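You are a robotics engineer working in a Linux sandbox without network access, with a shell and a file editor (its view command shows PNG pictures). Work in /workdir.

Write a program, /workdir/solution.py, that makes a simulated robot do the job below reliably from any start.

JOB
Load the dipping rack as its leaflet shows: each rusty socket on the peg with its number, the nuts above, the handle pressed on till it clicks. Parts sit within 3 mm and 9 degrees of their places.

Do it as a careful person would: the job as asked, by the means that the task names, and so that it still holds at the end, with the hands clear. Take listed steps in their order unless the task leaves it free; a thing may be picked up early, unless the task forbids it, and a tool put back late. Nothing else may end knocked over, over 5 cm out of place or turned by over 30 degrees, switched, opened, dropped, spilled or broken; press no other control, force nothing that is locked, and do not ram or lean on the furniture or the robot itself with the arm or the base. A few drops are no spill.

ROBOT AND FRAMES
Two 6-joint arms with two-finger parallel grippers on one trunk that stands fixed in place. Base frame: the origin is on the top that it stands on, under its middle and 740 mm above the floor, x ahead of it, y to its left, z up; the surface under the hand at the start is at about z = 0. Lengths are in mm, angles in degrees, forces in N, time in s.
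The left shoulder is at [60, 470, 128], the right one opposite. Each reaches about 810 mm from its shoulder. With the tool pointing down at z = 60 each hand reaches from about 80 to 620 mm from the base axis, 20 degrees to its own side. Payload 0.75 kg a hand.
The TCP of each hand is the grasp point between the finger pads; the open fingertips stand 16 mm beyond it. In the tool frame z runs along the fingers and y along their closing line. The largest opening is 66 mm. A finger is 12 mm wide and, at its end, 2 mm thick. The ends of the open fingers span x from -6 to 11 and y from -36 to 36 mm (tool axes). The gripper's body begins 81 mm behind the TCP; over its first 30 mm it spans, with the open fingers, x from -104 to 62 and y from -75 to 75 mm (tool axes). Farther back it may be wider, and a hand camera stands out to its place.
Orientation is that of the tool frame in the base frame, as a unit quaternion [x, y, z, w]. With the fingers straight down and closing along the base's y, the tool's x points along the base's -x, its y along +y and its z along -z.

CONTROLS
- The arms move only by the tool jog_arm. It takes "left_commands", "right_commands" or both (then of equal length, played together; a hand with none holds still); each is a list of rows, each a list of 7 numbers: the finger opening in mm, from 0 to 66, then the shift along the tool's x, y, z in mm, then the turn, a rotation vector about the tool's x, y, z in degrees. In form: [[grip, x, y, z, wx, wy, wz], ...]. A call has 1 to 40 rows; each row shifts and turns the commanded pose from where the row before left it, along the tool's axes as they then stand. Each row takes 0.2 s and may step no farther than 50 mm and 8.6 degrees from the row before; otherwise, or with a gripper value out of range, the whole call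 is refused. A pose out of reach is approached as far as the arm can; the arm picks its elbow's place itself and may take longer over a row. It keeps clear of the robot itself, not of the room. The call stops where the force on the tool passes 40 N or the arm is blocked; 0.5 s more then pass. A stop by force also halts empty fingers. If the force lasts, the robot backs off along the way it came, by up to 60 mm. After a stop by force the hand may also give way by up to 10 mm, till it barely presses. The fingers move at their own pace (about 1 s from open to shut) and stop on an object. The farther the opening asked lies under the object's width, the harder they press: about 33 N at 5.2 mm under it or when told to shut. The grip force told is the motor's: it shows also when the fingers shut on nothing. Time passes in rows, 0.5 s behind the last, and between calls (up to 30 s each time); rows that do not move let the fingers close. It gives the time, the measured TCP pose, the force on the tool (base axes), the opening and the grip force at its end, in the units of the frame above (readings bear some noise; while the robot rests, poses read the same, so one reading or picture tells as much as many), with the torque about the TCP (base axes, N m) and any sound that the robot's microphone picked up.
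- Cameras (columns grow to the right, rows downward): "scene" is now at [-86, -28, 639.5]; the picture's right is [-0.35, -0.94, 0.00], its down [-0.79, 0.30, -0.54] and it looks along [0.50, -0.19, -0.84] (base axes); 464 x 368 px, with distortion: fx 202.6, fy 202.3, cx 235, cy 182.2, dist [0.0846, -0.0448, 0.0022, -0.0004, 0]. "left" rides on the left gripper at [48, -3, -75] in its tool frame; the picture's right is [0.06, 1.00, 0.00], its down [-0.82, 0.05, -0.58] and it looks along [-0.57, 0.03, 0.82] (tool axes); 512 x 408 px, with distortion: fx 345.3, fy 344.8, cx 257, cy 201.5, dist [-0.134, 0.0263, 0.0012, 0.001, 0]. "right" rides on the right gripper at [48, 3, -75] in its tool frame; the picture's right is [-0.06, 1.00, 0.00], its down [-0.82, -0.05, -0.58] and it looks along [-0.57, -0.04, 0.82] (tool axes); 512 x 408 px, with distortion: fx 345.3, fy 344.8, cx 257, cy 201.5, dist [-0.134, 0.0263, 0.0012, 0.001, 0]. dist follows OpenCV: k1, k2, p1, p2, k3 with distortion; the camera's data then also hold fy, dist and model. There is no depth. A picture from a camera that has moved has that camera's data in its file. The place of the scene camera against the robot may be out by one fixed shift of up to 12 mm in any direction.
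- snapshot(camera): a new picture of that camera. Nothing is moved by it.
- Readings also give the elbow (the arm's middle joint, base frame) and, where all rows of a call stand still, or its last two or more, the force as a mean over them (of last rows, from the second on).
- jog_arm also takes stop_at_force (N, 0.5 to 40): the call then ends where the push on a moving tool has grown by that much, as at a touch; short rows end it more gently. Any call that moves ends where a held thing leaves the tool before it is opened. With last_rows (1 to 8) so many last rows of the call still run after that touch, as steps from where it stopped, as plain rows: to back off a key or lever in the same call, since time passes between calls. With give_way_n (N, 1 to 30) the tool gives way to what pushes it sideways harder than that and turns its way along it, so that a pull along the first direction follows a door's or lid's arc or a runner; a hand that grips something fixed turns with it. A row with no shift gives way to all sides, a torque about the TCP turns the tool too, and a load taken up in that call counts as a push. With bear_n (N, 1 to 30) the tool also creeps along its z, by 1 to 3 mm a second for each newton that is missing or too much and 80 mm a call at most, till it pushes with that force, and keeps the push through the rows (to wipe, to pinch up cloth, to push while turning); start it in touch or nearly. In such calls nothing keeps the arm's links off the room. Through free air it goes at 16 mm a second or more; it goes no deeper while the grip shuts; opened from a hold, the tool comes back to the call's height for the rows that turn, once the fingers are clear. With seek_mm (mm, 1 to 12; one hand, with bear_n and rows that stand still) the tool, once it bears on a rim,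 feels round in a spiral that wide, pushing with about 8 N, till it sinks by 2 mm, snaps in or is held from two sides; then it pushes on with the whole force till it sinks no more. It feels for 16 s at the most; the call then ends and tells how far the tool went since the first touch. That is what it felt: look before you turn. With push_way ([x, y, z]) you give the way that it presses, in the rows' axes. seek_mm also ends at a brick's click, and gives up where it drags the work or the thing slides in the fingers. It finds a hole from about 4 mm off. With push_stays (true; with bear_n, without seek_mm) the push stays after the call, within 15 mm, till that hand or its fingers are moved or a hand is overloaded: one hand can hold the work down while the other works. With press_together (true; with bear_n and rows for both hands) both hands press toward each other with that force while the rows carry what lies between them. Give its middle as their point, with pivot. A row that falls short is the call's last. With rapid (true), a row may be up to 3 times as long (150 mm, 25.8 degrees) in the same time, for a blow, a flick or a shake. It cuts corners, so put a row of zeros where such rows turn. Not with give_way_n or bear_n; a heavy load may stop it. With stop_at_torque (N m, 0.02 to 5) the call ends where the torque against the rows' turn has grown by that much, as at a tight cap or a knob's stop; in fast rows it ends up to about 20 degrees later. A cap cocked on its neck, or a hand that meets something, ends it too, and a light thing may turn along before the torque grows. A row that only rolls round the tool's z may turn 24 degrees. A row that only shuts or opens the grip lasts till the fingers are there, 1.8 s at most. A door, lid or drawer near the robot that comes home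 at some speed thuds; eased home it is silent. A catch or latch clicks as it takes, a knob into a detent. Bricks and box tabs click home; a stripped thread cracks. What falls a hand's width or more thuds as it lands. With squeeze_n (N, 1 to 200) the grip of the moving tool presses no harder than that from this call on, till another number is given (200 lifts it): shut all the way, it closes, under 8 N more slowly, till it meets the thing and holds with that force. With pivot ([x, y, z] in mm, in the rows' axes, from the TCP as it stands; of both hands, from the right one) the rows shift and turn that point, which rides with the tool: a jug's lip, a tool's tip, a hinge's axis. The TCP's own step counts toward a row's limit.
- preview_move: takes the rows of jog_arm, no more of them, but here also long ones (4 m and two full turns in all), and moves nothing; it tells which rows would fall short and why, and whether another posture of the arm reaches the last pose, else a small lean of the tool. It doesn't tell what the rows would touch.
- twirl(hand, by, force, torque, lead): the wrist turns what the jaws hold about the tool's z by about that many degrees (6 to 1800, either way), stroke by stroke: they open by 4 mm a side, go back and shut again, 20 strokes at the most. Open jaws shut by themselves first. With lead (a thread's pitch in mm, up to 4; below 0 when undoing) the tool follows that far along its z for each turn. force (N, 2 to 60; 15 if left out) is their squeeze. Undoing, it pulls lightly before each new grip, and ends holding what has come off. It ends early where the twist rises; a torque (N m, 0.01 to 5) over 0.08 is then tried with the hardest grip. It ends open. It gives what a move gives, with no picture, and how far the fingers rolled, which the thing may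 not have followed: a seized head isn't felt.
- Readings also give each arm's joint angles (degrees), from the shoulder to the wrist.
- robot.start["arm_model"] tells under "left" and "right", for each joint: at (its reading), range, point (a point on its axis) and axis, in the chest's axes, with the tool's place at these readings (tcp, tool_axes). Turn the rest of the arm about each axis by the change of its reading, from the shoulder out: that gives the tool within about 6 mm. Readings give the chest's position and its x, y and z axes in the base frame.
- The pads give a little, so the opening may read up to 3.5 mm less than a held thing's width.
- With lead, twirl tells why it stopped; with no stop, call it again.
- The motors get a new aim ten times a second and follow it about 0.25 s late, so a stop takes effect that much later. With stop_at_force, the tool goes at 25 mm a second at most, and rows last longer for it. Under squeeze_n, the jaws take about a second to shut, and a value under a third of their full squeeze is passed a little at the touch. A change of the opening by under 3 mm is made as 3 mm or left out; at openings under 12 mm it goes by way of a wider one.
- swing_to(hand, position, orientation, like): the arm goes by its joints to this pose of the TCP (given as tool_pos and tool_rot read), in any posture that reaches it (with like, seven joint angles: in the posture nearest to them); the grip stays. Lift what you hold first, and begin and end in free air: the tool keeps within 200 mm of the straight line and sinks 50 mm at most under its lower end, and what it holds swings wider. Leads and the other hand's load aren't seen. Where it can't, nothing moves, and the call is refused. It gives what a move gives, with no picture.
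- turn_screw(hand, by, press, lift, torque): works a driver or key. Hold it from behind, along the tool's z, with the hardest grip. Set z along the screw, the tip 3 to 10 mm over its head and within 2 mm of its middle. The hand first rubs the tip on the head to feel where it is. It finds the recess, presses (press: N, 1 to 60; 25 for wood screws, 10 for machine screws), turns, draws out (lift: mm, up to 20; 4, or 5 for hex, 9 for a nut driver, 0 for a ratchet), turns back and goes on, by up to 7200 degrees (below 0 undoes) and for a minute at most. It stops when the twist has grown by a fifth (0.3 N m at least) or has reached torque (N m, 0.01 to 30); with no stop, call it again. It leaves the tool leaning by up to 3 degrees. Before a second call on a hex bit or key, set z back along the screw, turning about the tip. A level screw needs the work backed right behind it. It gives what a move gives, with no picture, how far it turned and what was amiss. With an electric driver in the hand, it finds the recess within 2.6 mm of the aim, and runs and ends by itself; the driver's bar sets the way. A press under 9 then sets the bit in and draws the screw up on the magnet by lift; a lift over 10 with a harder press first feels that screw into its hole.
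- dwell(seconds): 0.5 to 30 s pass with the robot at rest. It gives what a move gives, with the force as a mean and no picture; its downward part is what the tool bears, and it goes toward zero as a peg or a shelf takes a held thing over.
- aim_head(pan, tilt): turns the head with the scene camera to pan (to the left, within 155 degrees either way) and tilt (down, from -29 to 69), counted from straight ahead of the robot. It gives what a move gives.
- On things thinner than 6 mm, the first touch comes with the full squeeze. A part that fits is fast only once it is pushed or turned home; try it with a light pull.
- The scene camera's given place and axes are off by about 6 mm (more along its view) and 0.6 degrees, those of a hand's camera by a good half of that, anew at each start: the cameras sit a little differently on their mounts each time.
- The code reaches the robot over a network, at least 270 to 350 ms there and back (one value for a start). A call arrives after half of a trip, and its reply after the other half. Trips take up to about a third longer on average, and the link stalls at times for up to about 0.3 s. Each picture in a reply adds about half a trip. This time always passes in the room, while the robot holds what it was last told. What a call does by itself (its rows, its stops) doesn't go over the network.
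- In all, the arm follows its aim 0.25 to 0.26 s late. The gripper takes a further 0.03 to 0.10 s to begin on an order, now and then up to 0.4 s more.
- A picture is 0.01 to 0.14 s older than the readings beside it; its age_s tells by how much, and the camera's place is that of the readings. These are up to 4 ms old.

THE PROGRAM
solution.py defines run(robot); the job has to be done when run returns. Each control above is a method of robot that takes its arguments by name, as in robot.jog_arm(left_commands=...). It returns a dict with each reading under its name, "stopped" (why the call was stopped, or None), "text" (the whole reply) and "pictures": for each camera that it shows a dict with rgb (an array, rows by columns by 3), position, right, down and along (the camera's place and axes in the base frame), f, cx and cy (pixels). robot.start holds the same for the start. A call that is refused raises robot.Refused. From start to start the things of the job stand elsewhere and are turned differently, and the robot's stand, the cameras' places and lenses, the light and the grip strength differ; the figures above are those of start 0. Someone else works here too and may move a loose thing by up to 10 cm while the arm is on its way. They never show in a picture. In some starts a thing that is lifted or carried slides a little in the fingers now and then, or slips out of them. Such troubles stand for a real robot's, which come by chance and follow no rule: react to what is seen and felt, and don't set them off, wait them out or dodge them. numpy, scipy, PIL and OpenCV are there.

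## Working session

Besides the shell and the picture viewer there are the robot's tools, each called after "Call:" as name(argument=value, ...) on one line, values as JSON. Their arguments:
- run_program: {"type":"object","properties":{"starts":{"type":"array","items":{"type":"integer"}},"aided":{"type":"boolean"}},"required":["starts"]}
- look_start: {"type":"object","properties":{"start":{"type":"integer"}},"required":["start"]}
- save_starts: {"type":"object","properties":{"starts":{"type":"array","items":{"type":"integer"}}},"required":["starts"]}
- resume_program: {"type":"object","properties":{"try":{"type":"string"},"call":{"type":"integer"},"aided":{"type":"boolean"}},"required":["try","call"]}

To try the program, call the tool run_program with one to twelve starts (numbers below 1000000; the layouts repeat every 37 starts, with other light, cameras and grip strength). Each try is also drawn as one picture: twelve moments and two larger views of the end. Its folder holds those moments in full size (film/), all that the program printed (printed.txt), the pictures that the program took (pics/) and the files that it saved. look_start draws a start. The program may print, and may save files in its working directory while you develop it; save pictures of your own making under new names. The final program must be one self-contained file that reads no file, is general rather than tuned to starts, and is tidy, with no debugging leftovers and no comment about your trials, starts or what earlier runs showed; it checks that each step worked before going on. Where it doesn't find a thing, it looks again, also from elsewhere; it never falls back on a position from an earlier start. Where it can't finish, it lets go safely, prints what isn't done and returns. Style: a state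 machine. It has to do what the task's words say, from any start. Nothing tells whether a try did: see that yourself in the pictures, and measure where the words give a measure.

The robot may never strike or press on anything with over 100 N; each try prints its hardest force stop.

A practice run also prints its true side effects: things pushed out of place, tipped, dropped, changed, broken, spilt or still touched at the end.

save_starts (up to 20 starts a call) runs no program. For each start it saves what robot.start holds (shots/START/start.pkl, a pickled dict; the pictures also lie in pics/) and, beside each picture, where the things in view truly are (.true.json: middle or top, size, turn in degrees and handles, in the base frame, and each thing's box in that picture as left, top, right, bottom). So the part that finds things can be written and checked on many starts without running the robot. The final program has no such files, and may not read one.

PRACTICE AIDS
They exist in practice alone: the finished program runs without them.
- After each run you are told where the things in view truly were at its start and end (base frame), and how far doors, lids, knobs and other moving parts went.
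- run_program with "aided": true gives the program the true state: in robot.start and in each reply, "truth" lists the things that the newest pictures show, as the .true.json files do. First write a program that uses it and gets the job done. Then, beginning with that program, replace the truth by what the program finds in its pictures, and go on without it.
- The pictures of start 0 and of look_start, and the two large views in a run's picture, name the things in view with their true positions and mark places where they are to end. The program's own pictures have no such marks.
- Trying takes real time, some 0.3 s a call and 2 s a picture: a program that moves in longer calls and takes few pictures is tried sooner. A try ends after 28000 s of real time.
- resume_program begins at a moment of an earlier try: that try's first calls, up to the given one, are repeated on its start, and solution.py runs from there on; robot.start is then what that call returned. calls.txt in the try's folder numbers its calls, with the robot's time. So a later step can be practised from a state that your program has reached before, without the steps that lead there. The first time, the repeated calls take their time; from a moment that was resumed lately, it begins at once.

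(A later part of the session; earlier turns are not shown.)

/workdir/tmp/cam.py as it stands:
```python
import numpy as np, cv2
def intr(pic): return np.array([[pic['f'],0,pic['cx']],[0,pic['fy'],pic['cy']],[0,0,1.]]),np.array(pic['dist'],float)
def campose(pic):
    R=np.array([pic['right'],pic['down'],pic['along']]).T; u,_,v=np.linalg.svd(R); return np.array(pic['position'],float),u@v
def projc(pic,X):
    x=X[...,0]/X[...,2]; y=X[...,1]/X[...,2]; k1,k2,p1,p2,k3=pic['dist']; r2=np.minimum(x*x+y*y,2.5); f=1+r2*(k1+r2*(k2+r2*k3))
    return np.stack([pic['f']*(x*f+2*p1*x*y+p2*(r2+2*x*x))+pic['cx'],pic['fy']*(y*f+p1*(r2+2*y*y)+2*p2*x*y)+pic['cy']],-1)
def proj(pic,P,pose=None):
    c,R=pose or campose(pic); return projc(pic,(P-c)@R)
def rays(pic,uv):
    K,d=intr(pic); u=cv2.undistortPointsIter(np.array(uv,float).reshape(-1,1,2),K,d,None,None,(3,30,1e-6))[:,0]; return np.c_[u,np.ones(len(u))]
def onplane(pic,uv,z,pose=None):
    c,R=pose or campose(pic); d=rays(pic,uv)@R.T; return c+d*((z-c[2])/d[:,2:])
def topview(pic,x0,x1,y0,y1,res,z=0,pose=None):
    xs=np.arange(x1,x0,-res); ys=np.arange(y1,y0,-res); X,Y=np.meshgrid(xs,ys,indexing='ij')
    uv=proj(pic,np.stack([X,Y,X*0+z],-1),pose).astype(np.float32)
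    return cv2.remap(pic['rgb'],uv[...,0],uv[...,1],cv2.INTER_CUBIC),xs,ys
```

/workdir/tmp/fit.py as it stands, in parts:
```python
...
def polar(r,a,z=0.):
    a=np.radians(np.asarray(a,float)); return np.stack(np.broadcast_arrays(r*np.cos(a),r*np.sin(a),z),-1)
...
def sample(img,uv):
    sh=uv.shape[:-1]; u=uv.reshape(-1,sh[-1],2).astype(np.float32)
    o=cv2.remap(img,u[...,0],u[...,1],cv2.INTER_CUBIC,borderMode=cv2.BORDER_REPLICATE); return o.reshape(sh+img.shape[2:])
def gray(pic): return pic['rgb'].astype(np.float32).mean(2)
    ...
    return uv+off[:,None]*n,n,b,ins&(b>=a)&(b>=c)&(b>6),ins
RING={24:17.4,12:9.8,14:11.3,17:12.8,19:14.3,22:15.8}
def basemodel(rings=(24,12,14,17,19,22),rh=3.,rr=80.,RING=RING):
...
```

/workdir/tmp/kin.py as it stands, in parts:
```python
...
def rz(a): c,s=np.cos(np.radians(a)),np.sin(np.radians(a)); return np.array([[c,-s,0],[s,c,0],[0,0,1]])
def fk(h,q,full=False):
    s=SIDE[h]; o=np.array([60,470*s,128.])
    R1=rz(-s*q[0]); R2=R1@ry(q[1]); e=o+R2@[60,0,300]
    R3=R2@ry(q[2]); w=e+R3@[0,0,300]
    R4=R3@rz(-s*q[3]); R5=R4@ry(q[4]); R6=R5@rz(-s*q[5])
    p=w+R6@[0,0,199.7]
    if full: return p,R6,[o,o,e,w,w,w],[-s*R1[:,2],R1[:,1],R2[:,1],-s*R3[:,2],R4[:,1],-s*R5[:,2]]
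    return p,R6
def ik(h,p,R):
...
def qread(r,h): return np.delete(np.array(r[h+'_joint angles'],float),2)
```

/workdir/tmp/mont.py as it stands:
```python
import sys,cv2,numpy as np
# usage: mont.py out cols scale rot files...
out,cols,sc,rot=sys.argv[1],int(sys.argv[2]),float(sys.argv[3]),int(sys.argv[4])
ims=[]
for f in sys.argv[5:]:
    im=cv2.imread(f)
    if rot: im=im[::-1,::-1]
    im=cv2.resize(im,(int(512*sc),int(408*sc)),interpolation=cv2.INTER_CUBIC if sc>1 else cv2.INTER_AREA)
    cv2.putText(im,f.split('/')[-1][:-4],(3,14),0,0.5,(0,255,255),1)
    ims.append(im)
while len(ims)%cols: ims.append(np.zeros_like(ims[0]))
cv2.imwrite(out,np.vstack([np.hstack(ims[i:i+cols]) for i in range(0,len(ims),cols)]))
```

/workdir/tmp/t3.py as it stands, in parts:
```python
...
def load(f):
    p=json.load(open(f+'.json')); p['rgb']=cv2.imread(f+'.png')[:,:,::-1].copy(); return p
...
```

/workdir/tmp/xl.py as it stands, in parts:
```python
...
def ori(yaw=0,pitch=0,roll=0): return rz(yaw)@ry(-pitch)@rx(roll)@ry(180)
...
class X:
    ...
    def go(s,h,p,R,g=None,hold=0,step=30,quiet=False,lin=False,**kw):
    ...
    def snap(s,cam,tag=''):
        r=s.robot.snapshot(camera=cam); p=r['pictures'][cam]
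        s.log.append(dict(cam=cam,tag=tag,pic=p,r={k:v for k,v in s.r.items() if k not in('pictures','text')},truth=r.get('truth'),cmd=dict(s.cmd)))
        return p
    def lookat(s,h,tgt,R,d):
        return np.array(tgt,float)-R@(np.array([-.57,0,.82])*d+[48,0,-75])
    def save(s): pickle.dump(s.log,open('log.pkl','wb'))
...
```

```bash
cd /workdir; sed -i 's/RING={24:17.4,12:9.8,14:11.3,17:12.8,19:14.3,22:15.8}/RING={24:17.43,12:9.95,14:11.5,17:12.93,19:14.5,22:15.81}/' tmp/fit.py; cat > tmp/t5.py <<'E'
import sys,pickle,json; sys.path.insert(0,'/workdir/tmp')
from fit import *
from kin import *
from scipy.optimize import least_squares
np.set_printoptions(precision=2,suppress=True,linewidth=200)
def E(v): return Rot.from_rotvec(v,degrees=True).as_matrix()
def rv(R): return Rot.from_matrix(R).as_rotvec(degrees=True)
def grav(h,q):
    p,R,pts,ax=fk(h,q,True)
    ms=[(0.8,(pts[1]+pts[2])/2,1),(0.9,(pts[2]+pts[3])/2,2),(0.8,pts[3]+R[:,2]*95-R[:,0]*10,5)]
    return np.array([sum(ax[j]@np.cross(c-pts[j],[0,0,-9.81*m]) for m,c,l in ms if l>=j)/1000 for j in range(6)])
def data(s,h):
    D=[]
    prev=None; dirn=np.zeros(6)
    for o in pickle.load(open(f'tmp/pnp{s}.pkl','rb')):
        if o[0]!=h: continue
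        r=o[2]; q=qread(r,h)
        c,Rc=o[6]; cm={'left':([48,-3,-75],[-28.15,-26.53,83.54]),'right':([48,3,-75],[-26.86,-28.56,90.23])}[h]
        R=Rc@E(cm[1]).T; q=ik(h,np.array(r[h+'_tool_pos']),R)
        if prev is not None: dirn=np.where(abs(q-prev)>.3,np.sign(q-prev),dirn)
        prev=q
        D.append(dict(q=q,pose=o[3],tag=o[1],dir=dirn.copy(),g=grav(h,q),lag=ik(h,*o[7][h])-q,cm=cm,F=np.array(r[h+'_wrist_force']),Tq=np.array(r[h+'_torque'])))
    return D
def resid(v,D,h,terms):
    out=[]
    for d in D:
        dq=v[10:16].copy(); i=16
        for t in terms:
            dq+=v[i:i+6]*t(d); i+=6
        p,R=fk(h,d['q']+dq); c=p+R@(d['cm'][0]+v[4:7]); Rc=R@E(v[7:10])@E(d['cm'][1])
        Rb=Rc@d['pose'][1].T; ob=c-Rb@d['pose'][0]
        out.append(np.r_[ob-v[:3],rv(Rb@rz(v[3]).T)*2])
    return np.array(out)
if __name__=='__main__':
  T={'grav':lambda d:d['g'],'dir':lambda d:d['dir'],'lag':lambda d:d['lag'],'q':lambda d:(d['q']-[50,20,70,0,90,0])/57.3,'sin':lambda d:np.sin(np.radians(d['q'])),'cos':lambda d:np.cos(np.radians(d['q'])),'sg':lambda d:np.tanh(d['g']/.03)}
  for s in (0,1,2):
    h='right'; D=[d for d in data(s,h) if d['tag']=='base']
    for names in ([],['grav'],['dir'],['q'],['grav','dir'],['grav','dir','q'],['grav','dir','sin','cos']):
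        terms=[T[n] for n in names]; v0=np.zeros(16+6*len(terms)); v0[:3]=[300,-100,5]
        f=lambda v:np.r_[resid(v,D,h,terms).ravel(),(v[2]-5)*2,v[4:7]*.1,v[7:10]*1,v[10:]*.2]
        S=least_squares(f,v0); r=resid(S.x,D,h,terms)
        print(s,names,'rms',r.std(0)*[1,1,1,.5,.5,.5],'base',S.x[:4],'cam',S.x[4:10],'off',S.x[10:16]); 
        if len(names)>1: print('      ',S.x[16:])
E
python3 tmp/t5.py
```

```text
0 [] rms [0.37 0.23 0.29 0.07 0.04 0.06] base [ 324.18 -104.03    5.28   -0.22] cam [-0.16 -3.25  2.11 -0.02 -0.18  0.24] off [ 0.    0.19  0.86 -1.9  -1.29  5.23]
0 ['grav'] rms [0.24 0.19 0.29 0.07 0.07 0.04] base [ 324.63 -103.86    5.1    -0.36] cam [-0.1  -3.09  4.03 -0.06 -0.21  0.24] off [-0.    0.29 -0.34 -1.91 -1.02  5.34]
0 ['dir'] rms [0.35 0.26 0.27 0.07 0.04 0.06] base [ 324.16 -104.1     5.26   -0.23] cam [-0.16 -3.21  2.2  -0.02 -0.19  0.24] off [-0.    0.18  0.87 -1.91 -1.29  5.24]
0 ['q'] rms [0.31 0.24 0.26 0.07 0.06 0.05] base [ 325.11 -103.21    5.16   -0.24] cam [-0.14 -3.27  2.6  -0.04 -0.25  0.24] off [ 0.    0.42  0.45 -1.94 -1.16  5.27]
0 ['grav', 'dir'] rms [0.22 0.19 0.28 0.07 0.07 0.04] base [ 324.69 -103.89    5.09   -0.43] cam [-0.07 -2.95  3.9  -0.07 -0.22  0.24] off [-0.    0.3  -0.1  -1.92 -1.05  5.41]
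       [ 0.   -0.01  0.18  0.53  0.83  0.45  0.   -0.01  0.01  0.01  0.02 -0.01]
0 ['grav', 'dir', 'q'] rms [0.19 0.21 0.26 0.06 0.05 0.06] base [ 324.45 -104.21    5.07   -0.46] cam [-0.28 -2.86  3.54 -0.07 -0.22  0.24] off [-0.    0.72 -0.54 -1.95 -1.13  5.47]
       [-0.   -0.09  0.35  0.23  1.04  0.41 -0.   -0.    0.01  0.01  0.01 -0.01  0.23  0.57  0.14 -0.06  0.46  0.02]
0 ['grav', 'dir', 'sin', 'cos'] rms [0.19 0.2  0.25 0.06 0.05 0.06] base [ 324.6  -104.07    5.07   -0.43] cam [-0.2  -2.93  3.1  -0.07 -0.23  0.24] off [-0.    0.28 -0.14 -1.31 -1.1   5.38]
       [-0.    0.    0.29  0.53  0.78  0.18 -0.   -0.    0.01  0.    0.01 -0.01  0.05  0.03 -0.14  0.19 -0.1  -0.07 -0.07 -0.13 -0.17 -0.64 -0.42  0.03]
1 [] rms [0.29 0.24 0.24 0.05 0.05 0.06] base [271.67 -98.24   5.26   0.6 ] cam [ 6.04  1.01  1.33  0.05 -0.3   0.06] off [-0.    0.34  0.26  0.74 -1.27  1.69]
1 ['grav'] rms [0.15 0.14 0.2  0.06 0.07 0.04] base [271.74 -98.2    5.07   0.47] cam [ 5.96  1.22  3.44  0.02 -0.31  0.07] off [ 0.    0.34 -0.19  0.74 -0.97  1.82]
1 ['dir'] rms [0.28 0.23 0.21 0.05 0.05 0.06] base [271.59 -98.32   5.23   0.62] cam [ 6.    0.97  1.65  0.05 -0.3   0.06] off [ 0.    0.31  0.25  0.74 -1.23  1.67]
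1 ['q'] rms [0.22 0.21 0.19 0.06 0.06 0.04] base [272.43 -97.37   5.13   0.54] cam [ 6.15  1.05  2.07  0.03 -0.34  0.06] off [ 0.    0.52 -0.12  0.72 -1.12  1.75]
1 ['grav', 'dir'] rms [0.16 0.14 0.19 0.06 0.07 0.04] base [271.78 -98.17   5.07   0.47] cam [ 5.97  1.21  3.33  0.02 -0.31  0.07] off [ 0.    0.36 -0.2   0.74 -0.99  1.81]
       [ 0.   -0.01  0.05  0.66  0.76  0.47  0.    0.01  0.   -0.    0.01  0.01]
1 ['grav', 'dir', 'q'] rms [0.12 0.12 0.19 0.05 0.06 0.04] base [272.   -97.98   5.05   0.4 ] cam [ 6.02  1.35  2.44  0.   -0.34  0.07] off [ 0.    1.2  -0.85  0.7  -1.13  1.88]
       [-0.   -0.12  0.25  0.13  0.83  0.55 -0.    0.01  0.   -0.   -0.    0.01  0.03  0.65  0.06 -0.24  0.34 -0.01]
1 ['grav', 'dir', 'sin', 'cos'] rms [0.12 0.11 0.18 0.05 0.06 0.04] base [273.77 -98.93   5.05   0.15] cam [ 6.03  1.31  2.22  0.01 -0.35  0.07] off [-0.    0.69 -0.58  0.63 -1.27  1.86]
       [-0.   -0.09  0.27  0.3   0.57  0.33  0.    0.01  0.01 -0.    0.    0.01 -0.23  0.51 -0.3  -0.12  0.09 -0.04 -0.14  0.13 -0.14  0.07 -0.24 -0.01]
2 [] rms [0.31 0.36 0.36 0.07 0.06 0.07] base [ 285.02 -155.41    5.29   -1.16] cam [-0.17 -0.67 -1.45  0.39 -0.58 -0.05] off [ 0.    0.29  0.05 -3.19 -2.76 -1.5 ]
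2 ['grav'] rms [0.16 0.19 0.25 0.08 0.07 0.04] base [ 285.17 -155.28    5.05   -1.08] cam [-0.34 -0.89  1.13  0.37 -0.6  -0.06] off [-0.    0.34 -0.45 -3.15 -2.37 -1.63]
2 ['dir'] rms [0.32 0.33 0.31 0.06 0.05 0.07] base [ 284.74 -155.48    5.25   -1.02] cam [-0.26 -0.95 -1.22  0.39 -0.57 -0.06] off [ 0.    0.24  0.07 -3.17 -2.74 -1.64]
2 ['q'] rms [0.21 0.24 0.26 0.09 0.07 0.05] base [ 285.48 -155.1     5.12   -1.02] cam [ 0.05 -0.94  0.44  0.38 -0.58 -0.06] off [-0.    0.24 -0.23 -3.18 -2.51 -1.67]
2 ['grav', 'dir'] rms [0.15 0.18 0.24 0.08 0.07 0.04] base [ 285.14 -155.2     5.05   -1.06] cam [-0.36 -0.92  1.02  0.37 -0.6  -0.06] off [ 0.    0.37 -0.69 -3.14 -2.38 -1.64]
       [ 0.   -0.02  0.1   1.13  0.69  0.47  0.    0.02  0.01  0.    0.01  0.01]
2 ['grav', 'dir', 'q'] rms [0.16 0.19 0.23 0.07 0.06 0.04] base [ 284.96 -155.41    5.04   -1.08] cam [-0.26 -0.86  0.31  0.37 -0.6  -0.06] off [-0.    0.81 -0.69 -3.12 -2.53 -1.6 ]
       [-0.   -0.09  0.16  1.8   0.69  0.7   0.    0.02  0.01  0.    0.01  0.01 -0.07  0.38 -0.05  0.53  0.08  0.  ]
2 ['grav', 'dir', 'sin', 'cos'] rms [0.15 0.19 0.23 0.06 0.06 0.05] base [ 284.9  -156.16    5.04   -1.17] cam [-0.45 -0.83  1.02  0.36 -0.57 -0.06] off [-0.    0.56 -0.82 -1.68 -2.13 -1.54]
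       [ 0.   -0.13  0.21  1.48  0.73  1.06  0.    0.02  0.01  0.    0.01  0.01  0.03  0.78 -0.06  0.34 -0.3   0.12 -0.15  0.17  0.04 -1.44 -0.04  0.  ]
```

```bash
cd /workdir
cat > tmp/t6.py <<'E'
from t5 import *
D=[d for d in data(0,'right') if d['tag']=='small']
for d in D: print(d['q']+d['lag']-D[0]['q'],d['q']-D[0]['q'],fk('right',d['q'])[0]-fk('right',d['q']+d['lag'])[0])
for s in (0,1,2):
  for h in ('right','left'):
    D=[d for d in data(s,h) if d['tag']=='base']
    o=[]
    for j in range(6):
        dq=np.diff([d['q'][j] for d in D]); l=np.array([d['lag'][j] for d in D])[1:]; g=np.array([d['g'][j] for d in D])[1:]
        o.append('%5.2f(%.2f) %5.2f(%.2f)'%(np.median(l[dq>3]),l[dq>3].std(),np.median(l[dq<-3]),l[dq<-3].std()))
    print(s,h,' | '.join(o))
E
cd tmp; sed -i "s#f'tmp/pnp#f'/workdir/tmp/pnp#" t5.py; python3 t6.py
```

```text
[ 0.26 -0.83  0.42  0.24  0.09  0.63] [0. 0. 0. 0. 0. 0.] [ 3.47  0.82 -2.9 ]
[-0.01 -0.62  0.17  0.24  0.13  0.35] [ 0.   -0.04  0.05  0.01  0.    0.  ] [ 1.27  0.62 -2.9 ]
[-0.28 -0.42 -0.07  0.24  0.18  0.08] [-0.15 -0.02  0.01  0.    0.02 -0.03] [ 0.17  0.22 -2.8 ]
[-0.55 -0.21 -0.32  0.24  0.22 -0.19] [-0.47 -0.12  0.11  0.04 -0.04 -0.37] [-0.53 -1.08 -2.7 ]
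[-0.82 -0.   -0.58  0.24  0.26 -0.45] [-0.74 -0.14  0.01  0.05  0.01 -0.69] [-1.03 -1.78 -2.1 ]
[-1.08  0.21 -0.83  0.24  0.31 -0.72] [-1.07 -0.12 -0.23  0.03  0.08 -0.98] [-0.83 -2.18 -1.  ]
[-0.82 -0.   -0.58  0.24  0.26 -0.45] [-1.02 -0.11 -0.31  0.04  0.11 -0.99] [ 1.07 -1.78 -0.7 ]
[-0.55 -0.21 -0.32  0.24  0.22 -0.19] [-0.74 -0.04 -0.41  0.05  0.15 -0.77] [ 1.87 -0.48 -0.6 ]
[-0.28 -0.42 -0.07  0.24  0.18  0.08] [-0.45 -0.11 -0.34  0.04  0.13 -0.46] [ 2.27  0.32 -0.5 ]
[-0.01 -0.62  0.17  0.24  0.13  0.35] [-0.24 -0.12 -0.23  0.07  0.13 -0.26] [ 2.87  0.62 -1.  ]
[ 0.26 -0.83  0.42  0.24  0.09  0.63] [ 0.09 -0.09 -0.03  0.05  0.11  0.1 ] [ 2.77  1.02 -2.2 ]
[ 0.45 -0.53  0.06  0.24  0.15  0.81] [ 0.28 -0.18  0.06  0.06  0.11  0.31] [ 1.47 -0.68 -2.1 ]
[ 0.63 -0.23 -0.3   0.24  0.21  1.  ] [ 0.44 -0.2   0.05  0.06  0.13  0.47] [ 0.67 -2.18 -1.9 ]
[ 0.82  0.07 -0.67  0.24  0.28  1.18] [ 0.58 -0.26  0.07  0.08 -0.04  0.59] [ 0.17 -3.28 -1.7 ]
[ 1.    0.37 -1.03  0.24  0.34  1.36] [ 0.82 -0.04 -0.45  0.08  0.14  0.81] [ 0.07 -2.78 -0.4 ]
[ 1.18  0.67 -1.4   0.24  0.41  1.54] [ 0.98  0.1  -0.7   0.1   0.28  0.96] [-0.33 -3.58 -0.  ]
[ 1.    0.37 -1.03  0.24  0.34  1.36] [ 1.    0.28 -0.84  0.1   0.21  0.98] [ 0.07 -0.68 -0.4 ]
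[ 0.82  0.07 -0.67  0.24  0.28  1.18] [ 1.    0.28 -0.84  0.1   0.22  0.99] [ 0.07  1.32 -0.4 ]
[ 0.63 -0.23 -0.3   0.24  0.21  1.  ] [ 0.73  0.22 -0.75  0.09  0.24  0.82] [ 1.17  1.92 -0.5 ]
[ 0.45 -0.53  0.06  0.24  0.15  0.81] [ 0.6   0.21 -0.32  0.1   0.21  0.71] [ 0.67  1.82 -2.6 ]
[ 0.26 -0.83  0.42  0.24  0.09  0.63] [ 0.46  0.06 -0.08  0.08  0.26  0.57] [ 0.67  2.12 -2.9 ]
[ 0.26 -0.93  0.15  0.24  0.47  0.63] [ 0.38 -0.08 -0.    0.08  0.23  0.5 ] [ 0.87  1.62 -4.4 ]
[ 0.26 -1.03 -0.13  0.24  0.85  0.63] [ 0.3  -0.15 -0.01  0.09  0.59  0.42] [ 0.57  0.32 -5.9 ]
[ 0.26 -1.13 -0.41  0.24  1.22  0.63] [ 0.31 -0.27  0.03  0.1   1.03  0.45] [-0.53 -1.08 -7.4 ]
[ 0.26 -1.22 -0.69  0.24  1.6   0.63] [ 0.21 -0.36 -0.13  0.1   1.34  0.35] [-0.23 -1.68 -8.  ]
[ 0.26 -1.31 -0.98  0.24  1.98  0.63] [ 0.22 -0.53 -0.35  0.08  1.66  0.35] [-0.23 -1.78 -7.9 ]
[ 0.26 -1.22 -0.69  0.24  1.6   0.63] [ 0.2  -0.6  -0.44  0.09  1.73  0.33] [-0.03 -1.68 -5.  ]
[ 0.26 -1.13 -0.41  0.24  1.22  0.63] [ 0.21 -0.62 -0.46  0.11  1.54  0.34] [ 0.27 -0.98 -2.8 ]
[ 0.26 -1.03 -0.13  0.24  0.85  0.63] [ 0.2  -0.6  -0.47  0.12  1.06  0.33] [ 1.27  0.42 -0.9 ]
[ 0.26 -0.93  0.15  0.24  0.47  0.63] [ 0.18 -0.61 -0.33  0.1   0.77  0.3 ] [1.57 0.62 0.5 ]
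[ 0.26 -0.83  0.42  0.24  0.09  0.63] [ 0.21 -0.64 -0.12  0.11  0.38  0.33] [1.57 1.02 1.6 ]
0 right -0.03(0.11)  0.02(0.15) |  0.24(0.36) -1.41(0.40) |  0.71(0.29) -0.32(0.58) |  0.21(0.15) -0.11(0.16) | -0.05(0.38) -0.34(0.27) |  0.29(0.13) -0.15(0.16)
0 left -0.06(0.01) -0.05(0.08) | -0.01(0.63) -0.99(0.18) |  0.40(0.14)  0.21(1.21) |  0.35(0.19) -0.02(0.25) | -0.35(0.63) -0.28(0.19) | -0.01(0.16) -0.35(0.18)
1 right -0.08(0.14) -0.10(0.11) | -0.01(0.23) -1.46(0.36) |  0.39(0.26) -0.14(0.28) |  0.47(0.18)  0.14(0.12) |  0.18(0.24) -0.30(0.21) | -0.00(0.19) -0.29(0.16)
1 left -0.02(0.04)  0.02(0.15) |  0.76(0.28) -0.67(0.28) |  0.08(0.32) -0.54(0.52) |  0.19(0.24)  0.10(0.24) |  0.23(0.30)  0.08(0.13) |  0.12(0.21) -0.22(0.17)
2 right  0.04(0.16) -0.09(0.12) |  0.31(0.19) -0.97(0.29) |  0.25(0.23) -0.30(0.19) |  0.29(0.15)  0.09(0.13) | -0.05(0.23) -0.19(0.20) |  0.32(0.19) -0.17(0.15)
2 left -0.10(0.09) -0.12(0.16) | -1.12(0.70) -1.24(0.16) |  0.39(0.22)  2.16(1.27) |  0.46(0.16)  0.33(0.11) | -1.20(0.67) -0.37(0.24) |  0.16(0.19) -0.34(0.18)
```

```bash
cd /workdir/tmp; cat > t7.py <<'E'
from t5 import *
def gfeat(h,q):
    p,R,pts,ax=fk(h,q,True); g=np.array([0,0,-1.])
    tq=lambda j,c: ax[j]@np.cross(c-pts[j],g)/1000
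    com=pts[3]+R[:,2]*95
    G=grav(h,q)
    return G,np.array([ax[j]@np.cross(-R[:,0],g) for j in range(6)])
DS={(s,h):[d for d in data(s,h) if d['tag']=='base'] for s in (0,1,2) for h in ('right','left')}
for k,D in DS.items():
    for d in D: d['G'],d['X']=gfeat(k[1],d['q'])
def res(v,mode,show=False):
    out=[]; K=v[:12]; i=12
    for s in (0,1,2):
        b=v[i:i+4]; i+=4; out.append([(b[2]-5)*1])
        for h in ('right','left'):
            a=v[i:i+12]; i+=12
            D=DS[s,h]; o=[]
            for d in D:
                dq=a[6:12]+K[:6]*d['G']+K[6:]*d['X']*mode
                p,R=fk(h,d['q']+dq); c=p+R@(d['cm'][0]+a[:3]); Rc=R@E(a[3:6])@E(d['cm'][1])
                Rb=Rc@d['pose'][1].T; ob=c-Rb@d['pose'][0]
                o.append(np.r_[ob-b[:3],rv(Rb@rz(b[3]).T)*3])
            out.append(np.ravel(o)); out.append(a/[2.5,2.5,2.5,.3,.3,.3,.5,.5,.5,3,3,3]*.25)
            if show: print(s,h,'rms',np.std(o,0)/[1,1,1,3,3,3],'b',b,'cam',a[:6],'off',a[6:])
    out.append(K*.05)
    return np.concatenate(out)
for mode in (0,1):
    v0=np.r_[np.zeros(12),*([[300,-100,5,0]+[0]*24]*3)]
    S=least_squares(res,v0,args=(mode,),max_nfev=8); res(S.x,mode,True); print(S.x[:12].round(3),S.cost)
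    pickle.dump(S.x,open(f'cal{mode}.pkl','wb'))
E
time python3 t7.py
```

```text
0 right rms [0.26 0.23 0.34 0.08 0.05 0.04] b [ 321.72 -101.68    5.48   -0.2 ] cam [ 0.06 -2.72  3.72 -0.1  -0.23  0.09] off [ 0.5   0.27  0.5  -1.96 -1.04  5.83]
0 left rms [0.28 0.23 0.22 0.09 0.12 0.08] b [ 321.72 -101.68    5.48   -0.2 ] cam [-3.16 -5.34  4.72 -0.1   0.23  0.08] off [ 1.66  1.17 -0.88 -3.54 -1.19 -0.91]
1 right rms [0.18 0.16 0.2  0.05 0.06 0.04] b [ 275.01 -100.06    5.47    0.09] cam [ 6.08  0.99  2.79  0.03 -0.33  0.01] off [-0.48  0.37 -0.02  0.72 -1.03  1.77]
1 left rms [0.12 0.17 0.18 0.05 0.04 0.03] b [ 275.01 -100.06    5.47    0.09] cam [ 3.27  0.69  3.17 -0.03 -0.23  0.02] off [-0.52  0.15  0.27  0.6  -1.01 -3.21]
2 right rms [0.19 0.27 0.3  0.07 0.06 0.05] b [ 275.6  -148.58    5.6     0.55] cam [-0.27 -0.7  -0.11  0.37 -0.59 -0.01] off [ 1.7   0.34 -0.29 -3.14 -2.48 -1.59]
2 left rms [0.18 0.15 0.15 0.05 0.03 0.03] b [ 275.6  -148.58    5.6     0.55] cam [-1.29 -3.37  0.42 -0.18 -0.32  0.04] off [-0.74  0.36  0.26 -0.03  0.12  0.46]
[ 0.   -0.01  0.01  0.53  0.5   1.43 -0.   -0.   -0.   -0.   -0.    0.  ] 24.292435467384433
0 right rms [0.24 0.21 0.31 0.08 0.05 0.05] b [ 321.82 -101.56    5.41   -0.18] cam [-0.18 -2.72  3.22 -0.09 -0.16  0.09] off [ 0.47  0.31  0.4  -1.94 -1.09  5.78]
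0 left rms [0.27 0.21 0.23 0.08 0.12 0.08] b [ 321.82 -101.56    5.41   -0.18] cam [-3.12 -5.43  4.72 -0.11  0.28  0.08] off [ 1.64  1.24 -1.11 -3.53 -1.09 -0.9 ]
1 right rms [0.16 0.14 0.18 0.05 0.06 0.04] b [275.19 -99.92   5.4    0.1 ] cam [ 5.83  1.    2.19  0.05 -0.26  0.01] off [-0.51  0.43 -0.12  0.74 -1.1   1.73]
1 left rms [0.11 0.18 0.18 0.05 0.03 0.03] b [275.19 -99.92   5.4    0.1 ] cam [ 3.31  0.66  3.12 -0.03 -0.19  0.02] off [-0.54  0.22  0.06  0.6  -0.93 -3.22]
2 right rms [0.19 0.27 0.33 0.07 0.05 0.05] b [ 275.88 -148.41    5.54    0.55] cam [-0.57 -0.78 -0.9   0.37 -0.51 -0.01] off [ 1.65  0.41 -0.34 -3.12 -2.6  -1.64]
2 left rms [0.17 0.14 0.16 0.05 0.03 0.03] b [ 275.88 -148.41    5.54    0.55] cam [-1.17 -3.32  0.38 -0.19 -0.28  0.04] off [-0.77  0.46 -0.01 -0.03  0.25  0.44]
[ 0.   -0.01  0.04  0.43  0.41  0.01 -0.   -0.13  0.21 -0.02 -0.18  0.12] 23.07802631353633
real	0m34.638s
user	0m34.085s
sys	0m0.178s
```

```bash
cd /workdir/tmp; cat > t8.py <<'E'
import pickle
from fit import *
V=[]
for s in (0,1,2):
    L=pickle.load(open(f'../runs/006_start{s}/log.pkl','rb')); Pn=pickle.load(open(f'pnp{s}.pkl','rb'))
    V+=[(e['pic'],o[3]) for e,o in zip(L,Pn) if e['tag']=='base' and e['cam']=='right']
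def plane(fn):
    A=[]
    for pic,pose in V:
        for P in fn(pose):
            uv=proj(pic,P,pose); g=gray(pic); t=sample(g,uv); ref=np.median(sample(g,proj(pic,polar(38,np.arange(24)*15+7)[None],pose)))
            if np.percentile(t,5)>.3*ref: A.append(t/ref)
    return np.clip(np.mean(A,0)*330-110,0,255).astype(np.uint8)
xs=np.arange(-12,12,.08); X,Y=np.meshgrid(xs,xs,indexing='ij')
def grid(m):
    m=cv2.cvtColor(m,cv2.COLOR_GRAY2BGR); m[::25,::25]=(0,0,255); m[150,::5]=(0,255,0); m[::5,150]=(0,255,0); return m
row1=[grid(plane(lambda po:[(np.stack([X+48,Y,X*0+z],-1))@rz(30+60*k).T for k in range(6)])) for z in (0,7,8,9,10,11)]
row2=[grid(plane(lambda po:[np.stack([X,Y,X*0+z],-1)@rz(60*k).T for k in range(6)])) for z in (78,80,82,94,96,98)]
cv2.imwrite('m.png',np.vstack([np.hstack(row1),np.hstack(row2)]))
E
python3 t8.py
```

```text
(no output)
```

View /workdir/tmp/m.png

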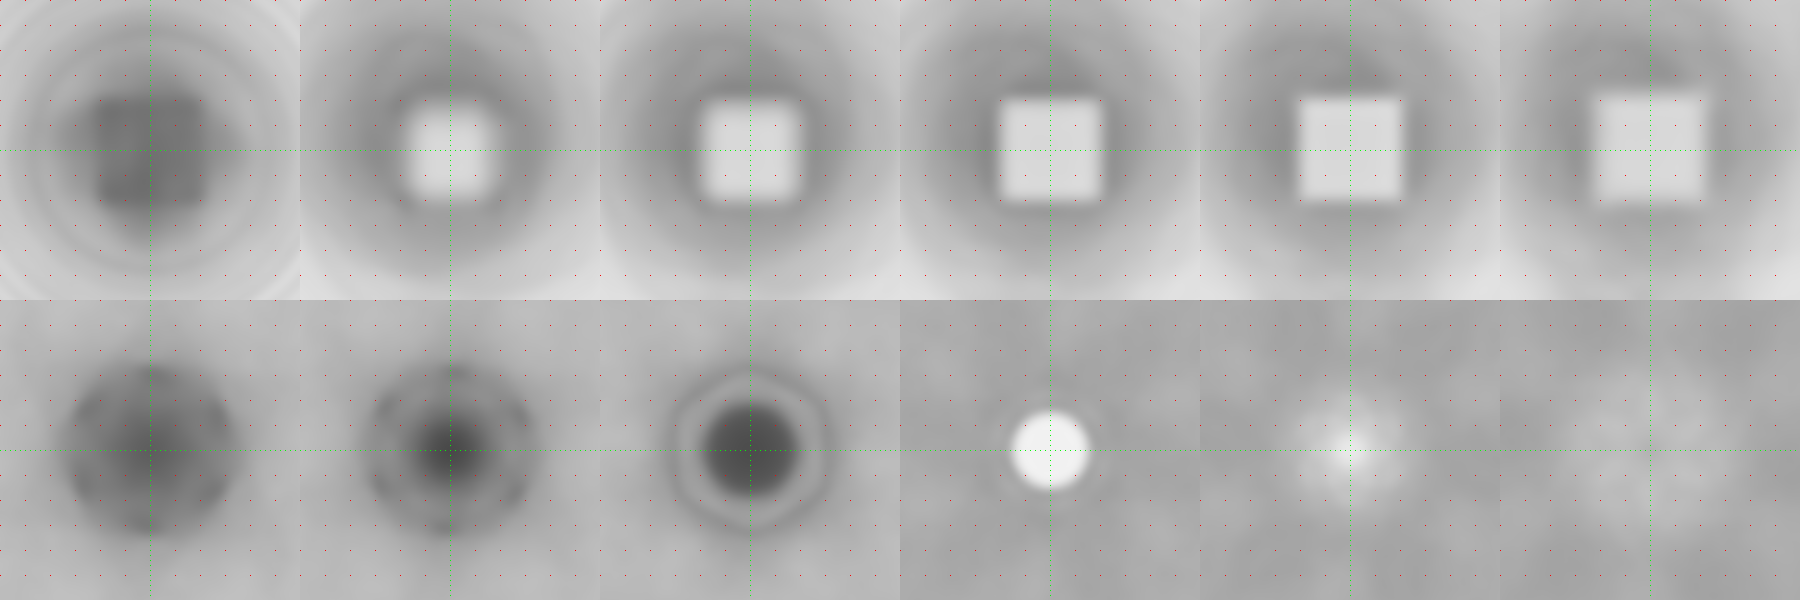

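```bash
cd /workdir
cat > solution.py <<'E'
import sys; sys.path.insert(0,'/workdir/tmp')
from xl import *
def run(robot):
    x=X(robot); f=open('out.txt','w'); sys.stdout=f
    x.go('left',[330,350,250],ori(-25))
    h='right'; x.go(h,[300,-200,200],ori(50)); x.go(h,[260,-200,70],ori(50),lin=True)
    q0=ik(h,*x.cmd[h]); out=[]
    for i in range(5):
        r=robot.dwell(seconds=.5); print('dwell',ik(h,*pose(r,h))-q0,np.array(r['right_tool_pos']))
    amp=np.array([.8,2,1.5,1,1,1])
    for t in list(np.arange(0,1.01,.125))+list(np.arange(1,-1.01,-.125))+list(np.arange(-1,1.01,.125)):
        q=q0+amp*t; r=x.go(h,*fk(h,q),quiet=True,lin=True)
        print('%.2f'%t,q-ik(h,*pose(r,h)),q-qread(r,h),r['right_wrist_force'],r['clock'])
    x.go(h,[260,-200,200],ori(50))
    # pictures of the right gripper by the left camera
    x.go('left',[330,250,150],ori(-90,40))
    for yaw in (0,90):
        x.go(h,[200,-20,130],ori(yaw),hold=2)
        Q=ori(-90,55); x.go('left',x.lookat('left',[200,-20,190],Q,300),Q,hold=2); x.snap('left','g')
    x.go(h,[200,-20,130],ori(0),g=26,hold=6); x.snap('left','g')
    x.go(h,[200,-20,130],ori(90),g=26,hold=2); x.snap('left','g')
    x.go('left',[330,350,250],ori(-25))
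    x.go(h,[200,-200,100],ori(150),g=66,hold=6)
    for g in (66,56,44,33,24,18):
        x.go(h,[200,-200,100],ori(150),g=g,hold=6); x.snap(h,'finger')
    x.save(); f.close(); sys.stdout=sys.__stdout__
E
```

```text
(no output)
```

Call:
run_program(starts=[0])

```text
start 0: the program ran to its end; ended at 112 s after 77 calls; force stops 0; side effects: none; picture: runs/007_start0/film.png
truly, at the start (base frame, mm): rusty size twelve socket middle [260.0, 28.0, 13.0], turned -160.0 degrees; rusty size fourteen socket middle [298.0, 119.0, 14.0], turned 33.0 degrees; rusty size seventeen socket middle [493.0, 187.0, 15.0], turned -98.0 degrees; rusty size nineteen socket middle [394.0, 39.0, 16.0], turned 145.0 degrees; rusty size twenty-two socket middle [472.0, -40.0, 17.0], turned -135.0 degrees; rusty size twenty-four socket middle [182.0, -134.0, 18.0], turned -32.0 degrees; long grey tube middle [412.0, 140.0, 22.0], turned -83.0 degrees; blue peg deck middle [440.0, -280.0, 13.0], turned -90.0 degrees; big rusty nut middle [259.0, -452.0, 7.0], turned -42.0 degrees; big rusty nut middle [351.0, -381.0, 7.0], turned 146.0 degrees; big rusty nut middle [338.0, -483.0, 7.0], turned -148.0 degrees; big rusty nut middle [414.0, -459.0, 7.0], turned 74.0 degrees; big rusty nut middle [447.0, -149.0, 7.0], turned -65.0 degrees; big rusty nut middle [287.0, -224.0, 7.0], turned -69.0 degrees; short black collar middle [187.0, 126.0, 7.0], turned -62.0 degrees; orange lifting handle middle [329.0, 226.0, 12.0], turned 141.0 degrees
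truly, at the end (base frame, mm): rusty size twelve socket middle [260.0, 28.0, 13.0], turned -160.0 degrees; rusty size fourteen socket middle [298.0, 119.0, 14.0], turned 33.0 degrees; rusty size seventeen socket middle [493.0, 187.0, 15.0], turned -98.0 degrees; rusty size nineteen socket middle [394.0, 39.0, 16.0], turned 145.0 degrees; rusty size twenty-two socket middle [472.0, -40.0, 17.0], turned -135.0 degrees; rusty size twenty-four socket middle [182.0, -134.0, 18.0], turned -32.0 degrees; long grey tube middle [412.0, 140.0, 22.0], turned -83.0 degrees; blue peg deck middle [440.0, -280.0, 13.0], turned -90.0 degrees; big rusty nut middle [259.0, -452.0, 7.0], turned -42.0 degrees; big rusty nut middle [351.0, -381.0, 7.0], turned 146.0 degrees; big rusty nut middle [338.0, -483.0, 7.0], turned -148.0 degrees; big rusty nut middle [414.0, -459.0, 7.0], turned 74.0 degrees; big rusty nut middle [447.0, -149.0, 7.0], turned -65.0 degrees; big rusty nut middle [287.0, -224.0, 7.0], turned -69.0 degrees; short black collar middle [187.0, 126.0, 7.0], turned -62.0 degrees; orange lifting handle middle [329.0, 226.0, 12.0], turned 141.0 degrees
```

```bash
cd /workdir; D=$(ls -d runs/* | tail -1); echo $D; cut -c1-150 $D/out.txt | head -62; python3 tmp/mont.py tmp/m.png 2 1.6 1 $(ls $D/pics/*left.png | tail -4)
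```

```text
runs/007_start0
GO left [330. 350. 250.] err [ 0.4 -1.4 -1. ] [-0.58  0.01  0.29] dq [-0.16  0.18  0.04  0.5  -0.32  0.14] None [3.8, -2.6, 2.5] 65.9 2.4
GO right [ 300. -200.  200.] err [ 1.   1.9 -3.2] [-0.6   0.48 -0.2 ] dq [ 0.03  1.12 -0.73 -0.    0.41  0.23] None [4.5, 5.5, 1.8] 65.9 4.7
GO right [ 260. -200.   70.] err [1.9 0.6 6.3] [ 0.51 -0.27 -0.1 ] dq [-0.17 -0.57 -0.72  0.1   0.78 -0.17] None [0.4, 0.4, 2.1] 65.9 6.5
dwell [-0.21 -0.57 -0.34  0.1   0.35 -0.16] [ 261.6 -199.4   74.9]
dwell [-0.21 -0.58 -0.26  0.1   0.28 -0.17] [ 261.5 -199.6   74.6]
dwell [-0.17 -0.5  -0.32  0.04  0.41 -0.09] [ 261.3 -199.7   74.4]
dwell [-0.19 -0.5  -0.2   0.04  0.28 -0.11] [ 261.2 -200.    73.8]
dwell [-0.22 -0.44 -0.22  0.11  0.36 -0.33] [ 261.1 -200.1   73.6]
0.00 [ 0.17  0.41  0.24  0.01 -0.4   0.22] [ 0.17  0.37  0.32 -0.   -0.38  0.17] [-0.3, -0.6, 1.6] 14.4
0.12 [ 0.26  0.52  0.46  0.07 -0.26  0.37] [ 0.27  0.52  0.51  0.12 -0.16  0.3 ] [0.0, 0.7, 1.9] 15.5
0.25 [ 0.05  0.48  0.45  0.24 -0.06  0.16] [ 0.07  0.47  0.49  0.25 -0.13  0.12] [-0.4, -0.3, 2.1] 16.6
0.38 [-0.02  0.5   0.5   0.28  0.07 -0.35] [-0.03  0.42  0.68  0.37 -0.11 -0.45] [-0.4, 0.7, 2.1] 17.6
0.50 [-0.    0.36  0.5   0.25  0.06 -0.23] [-0.03  0.37  0.57  0.3   0.02 -0.23] [0.0, 1.5, 1.1] 18.7
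0.62 [ 0.13  0.45  0.49  0.12  0.15 -0.04] [ 0.07  0.32  0.66  0.12 -0.06 -0.1 ] [-0.5, 0.6, 1.8] 19.8
0.75 [ 0.03  0.5   0.36  0.26  0.12 -0.12] [ 0.07  0.47  0.44  0.25  0.07 -0.08] [-0.3, -0.4, 1.2] 20.8
0.88 [ 0.07  0.41  0.43  0.17  0.15 -0.1 ] [ 0.07  0.42  0.53  0.17 -0.01  0.05] [-0.2, -0.2, 2.0] 21.9
1.00 [ 0.01  0.57  0.36  0.32  0.22 -0.14] [ 0.07  0.47  0.52  0.3   0.12 -0.03] [0.5, 0.3, 1.8] 23.0
1.00 [ 0.05  0.55  0.34  0.26  0.16 -0.07] [ 0.07  0.47  0.52  0.3   0.12 -0.03] [1.1, 0.3, 1.6] 24.1
0.88 [-0.04  0.23  0.14  0.19 -0.05 -0.07] [-0.03  0.12  0.23  0.17 -0.11 -0.15] [-0.2, -0.3, -0.3] 25.2
0.75 [-0.08 -0.03 -0.03  0.18 -0.23 -0.2 ] [-0.03 -0.13  0.04  0.15 -0.33 -0.18] [-0.2, -0.6, -1.3] 26.3
0.62 [-0.14 -0.32 -0.19  0.06 -0.35 -0.28] [-0.13 -0.38 -0.04  0.02 -0.46 -0.3 ] [-2.0, -1.3, -1.6] 27.3
0.50 [ 0.01 -0.53 -0.18  0.03 -0.35 -0.21] [ 0.07 -0.63 -0.13 -0.1  -0.38 -0.13] [-0.6, -1.2, -2.3] 28.4
0.38 [-0.02 -0.8  -0.28  0.18 -0.15 -0.04] [-0.03 -0.88 -0.22  0.07 -0.21  0.05] [-0.2, 1.3, -2.5] 29.5
0.25 [-0.03 -0.81 -0.26  0.2  -0.27 -0.16] [-0.03 -0.83 -0.21  0.15 -0.23 -0.08] [1.4, 0.7, -2.6] 30.6
0.12 [-0.11 -0.79 -0.47  0.22 -0.18 -0.23] [-0.13 -0.88 -0.29  0.22 -0.36 -0.2 ] [0.6, 0.1, -2.1] 31.7
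0.00 [-0.11 -0.94 -0.23  0.3  -0.27 -0.36] [-0.03 -1.03 -0.08  0.2  -0.38 -0.23] [0.2, 1.6, -3.2] 32.7
-0.12 [-0.08 -0.91 -0.25  0.2  -0.34 -0.22] [-0.03 -0.98 -0.17  0.17 -0.41 -0.15] [1.0, 0.5, -2.5] 33.8
-0.25 [-0.02 -1.01 -0.13  0.16 -0.3  -0.23] [ 0.07 -1.13  0.04  0.05 -0.43 -0.08] [0.2, 0.6, -3.0] 34.9
-0.38 [-0.01 -0.94 -0.2   0.11 -0.25 -0.28] [-0.03 -0.98 -0.14  0.12 -0.36 -0.2 ] [1.0, 0.6, -2.0] 35.9
-0.50 [-0.13 -0.91 -0.34  0.24 -0.3  -0.45] [-0.13 -1.03 -0.13  0.2  -0.38 -0.43] [0.6, -0.2, -2.1] 37.0
-0.62 [-0.21 -0.76 -0.4   0.09 -0.03 -0.49] [-0.23 -0.88 -0.22  0.07 -0.11 -0.45] [0.9, 1.7, -2.4] 38.1
-0.75 [-0.08 -0.77 -0.53  0.02 -0.09 -0.15] [-0.13 -0.93 -0.41  0.05 -0.23 -0.08] [-0.2, 0.0, -1.9] 39.2
-0.88 [-0.11 -1.   -0.41  0.14 -0.14 -0.33] [-0.13 -1.08 -0.19  0.02 -0.26 -0.2 ] [-0.1, 0.7, -2.7] 40.3
-1.00 [-0.15 -0.83 -0.4   0.09 -0.01 -0.44] [-0.13 -0.93 -0.28  0.1  -0.08 -0.33] [0.1, 0.8, -2.9] 41.3
-1.00 [-0.08 -0.76 -0.41  0.03  0.09 -0.34] [-0.13 -0.83 -0.28  0.1   0.02 -0.33] [1.9, 2.1, -2.3] 42.4
-0.88 [-0.01 -0.47 -0.26  0.22  0.31 -0.27] [-0.03 -0.58 -0.09  0.22  0.14 -0.2 ] [0.5, 2.2, -1.3] 43.5
-0.75 [ 0.14 -0.27 -0.02  0.1   0.28 -0.08] [ 0.07 -0.33  0.09  0.15  0.17  0.02] [0.5, 0.9, -0.8] 44.5
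-0.62 [0.25 0.01 0.13 0.16 0.31 0.09] [ 0.17 -0.08  0.28  0.17  0.19  0.15] [1.4, 1.3, -0.6] 45.6
-0.50 [ 0.02  0.24  0.33  0.42  0.12 -0.23] [0.07 0.17 0.47 0.3  0.12 0.07] [1.1, 0.8, 1.8] 46.7
-0.38 [0.09 0.51 0.3  0.   0.32 0.24] [0.07 0.42 0.46 0.02 0.24 0.3 ] [0.1, 0.6, 2.3] 47.8
-0.25 [ 0.12  0.36  0.41  0.12  0.15 -0.31] [ 0.07  0.37  0.44  0.15  0.17 -0.28] [0.6, -0.3, 0.9] 48.9
-0.12 [-0.01  0.35  0.53  0.23  0.09 -0.41] [-0.03  0.32  0.63  0.27  0.09 -0.35] [0.7, -0.5, 1.5] 50.0
0.00 [ 0.01  0.32  0.65  0.21 -0.15 -0.4 ] [ 0.07  0.27  0.72  0.1  -0.18 -0.23] [0.1, 0.4, 1.7] 51.0
0.12 [-0.07  0.37  0.56  0.26  0.09 -0.32] [-0.13  0.22  0.71  0.22 -0.06 -0.3 ] [-0.2, 0.5, 1.4] 52.3
0.25 [-0.06  0.22  0.7   0.17 -0.15 -0.17] [-0.03  0.17  0.69  0.15 -0.13 -0.08] [0.2, -0.2, 1.8] 53.4
0.38 [ 0.04  0.43  0.27  0.34  0.23 -0.07] [0.07 0.32 0.38 0.27 0.09 0.05] [0.3, 0.1, 1.2] 54.5
0.50 [0.14 0.31 0.44 0.2  0.08 0.1 ] [0.17 0.27 0.57 0.2  0.02 0.17] [0.1, 0.4, 1.8] 55.7
0.62 [-0.03  0.24  0.5   0.4   0.09 -0.09] [0.07 0.22 0.56 0.32 0.04 0.1 ] [-0.2, 0.2, 1.2] 56.7
0.75 [ 0.17  0.22  0.61  0.14 -0.05  0.07] [ 0.17  0.17  0.64  0.15 -0.03  0.12] [0.8, -0.6, 1.4] 57.8
0.88 [0.18 0.36 0.38 0.3  0.19 0.1 ] [0.17 0.32 0.43 0.27 0.19 0.05] [0.5, 0.8, 3.0] 58.9
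1.00 [0.07 0.24 0.44 0.24 0.1  0.  ] [0.17 0.17 0.52 0.2  0.02 0.17] [1.1, 0.2, 1.0] 60.2
GO right [ 260. -200.  200.] err [ 0.1  0.  -8.3] [-0.86  0.48 -0.1 ] dq [ 0.03  1.03  0.46 -0.1  -0.39  0.13] None [1.2, 0.1, -3.1] 65.9 62.2
GO left [330. 250. 150.] err [-0.4  0.1  4.9] [-0.46 -0.52 -0.24] dq [-0.25 -0.61 -0.2   0.28  0.5  -0.4 ] None [-0.2, 0.0, 1.6] 65.9 65.7
GO right [200. -20. 130.] err [ 0.6 -3.2 -0.3] [-0.57  0.   -0.  ] dq [-0.12 -0.05  0.24 -0.2   0.41 -0.12] None [-1.4, -6.0, -0.4] 65.9 68.6
GO left [200.   190.62 187.33] err [ 2.   -0.22  0.27] [-0.09 -0.36  0.01] dq [-0.19  0.31 -0.28  0.09 -0.01 -0.66] None [3.9, -2.0, 0.8] 65.9 71.1
GO right [200. -20. 130.] err [ 1.7 -1.2 -0.1] [-0.32 -0.32 -0.32] dq [-0.12  0.05 -0.06 -0.4   0.21  0.28] None [-0.8, -2.7, 0.3] 65.9 75.4
GO left [200.   190.62 187.33] err [ 1.5   0.08 -0.53] [-0.02 -0.29 -0.03] dq [-0.19  0.21 -0.08  0.09 -0.11 -0.56] None [2.5, -1.5, 0.3] 65.9 76.9
GO right [200. -20. 130.] err [ 1.9 -0.6  0. ] [-0.34 -0.34  0.34] dq [-0.02  0.15 -0.26 -0.4   0.21 -0.32] None [-1.6, -5.7, -2.4] 26.0 81.9
GO right [200. -20. 130.] err [ 1.9 -0.2 -0.2] [-0.24 -0.41 -0.32] dq [-0.02  0.25 -0.26 -0.4   0.11  0.28] None [-0.1, -0.5, -0.2] 26.0 86.2
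GO left [330. 350. 250.] err [-3.   0.7 -1.3] [-0.86 -0.16 -0.18] dq [-0.36 -0.72  0.94  0.7  -0.62 -0.56] None [-3.9, 0.7, -3.2] 65.9 90.9
GO right [ 200. -200.  100.] err [ 1.3  1.3 -1.9] [-0.58  0.04 -0.16] dq [ 0.11  0.87 -0.62 -0.3   0.26  0.31] None [2.2, 4.8, -0.3] 65.9 94.6
GO right [ 200. -200.  100.] err [ 1.2  1.1 -2. ] [-0.58  0.04 -0.16] dq [ 0.11  0.77 -0.52 -0.3   0.26  0.31] None [1.8, 4.7, 0.1] 65.9 96.9
```

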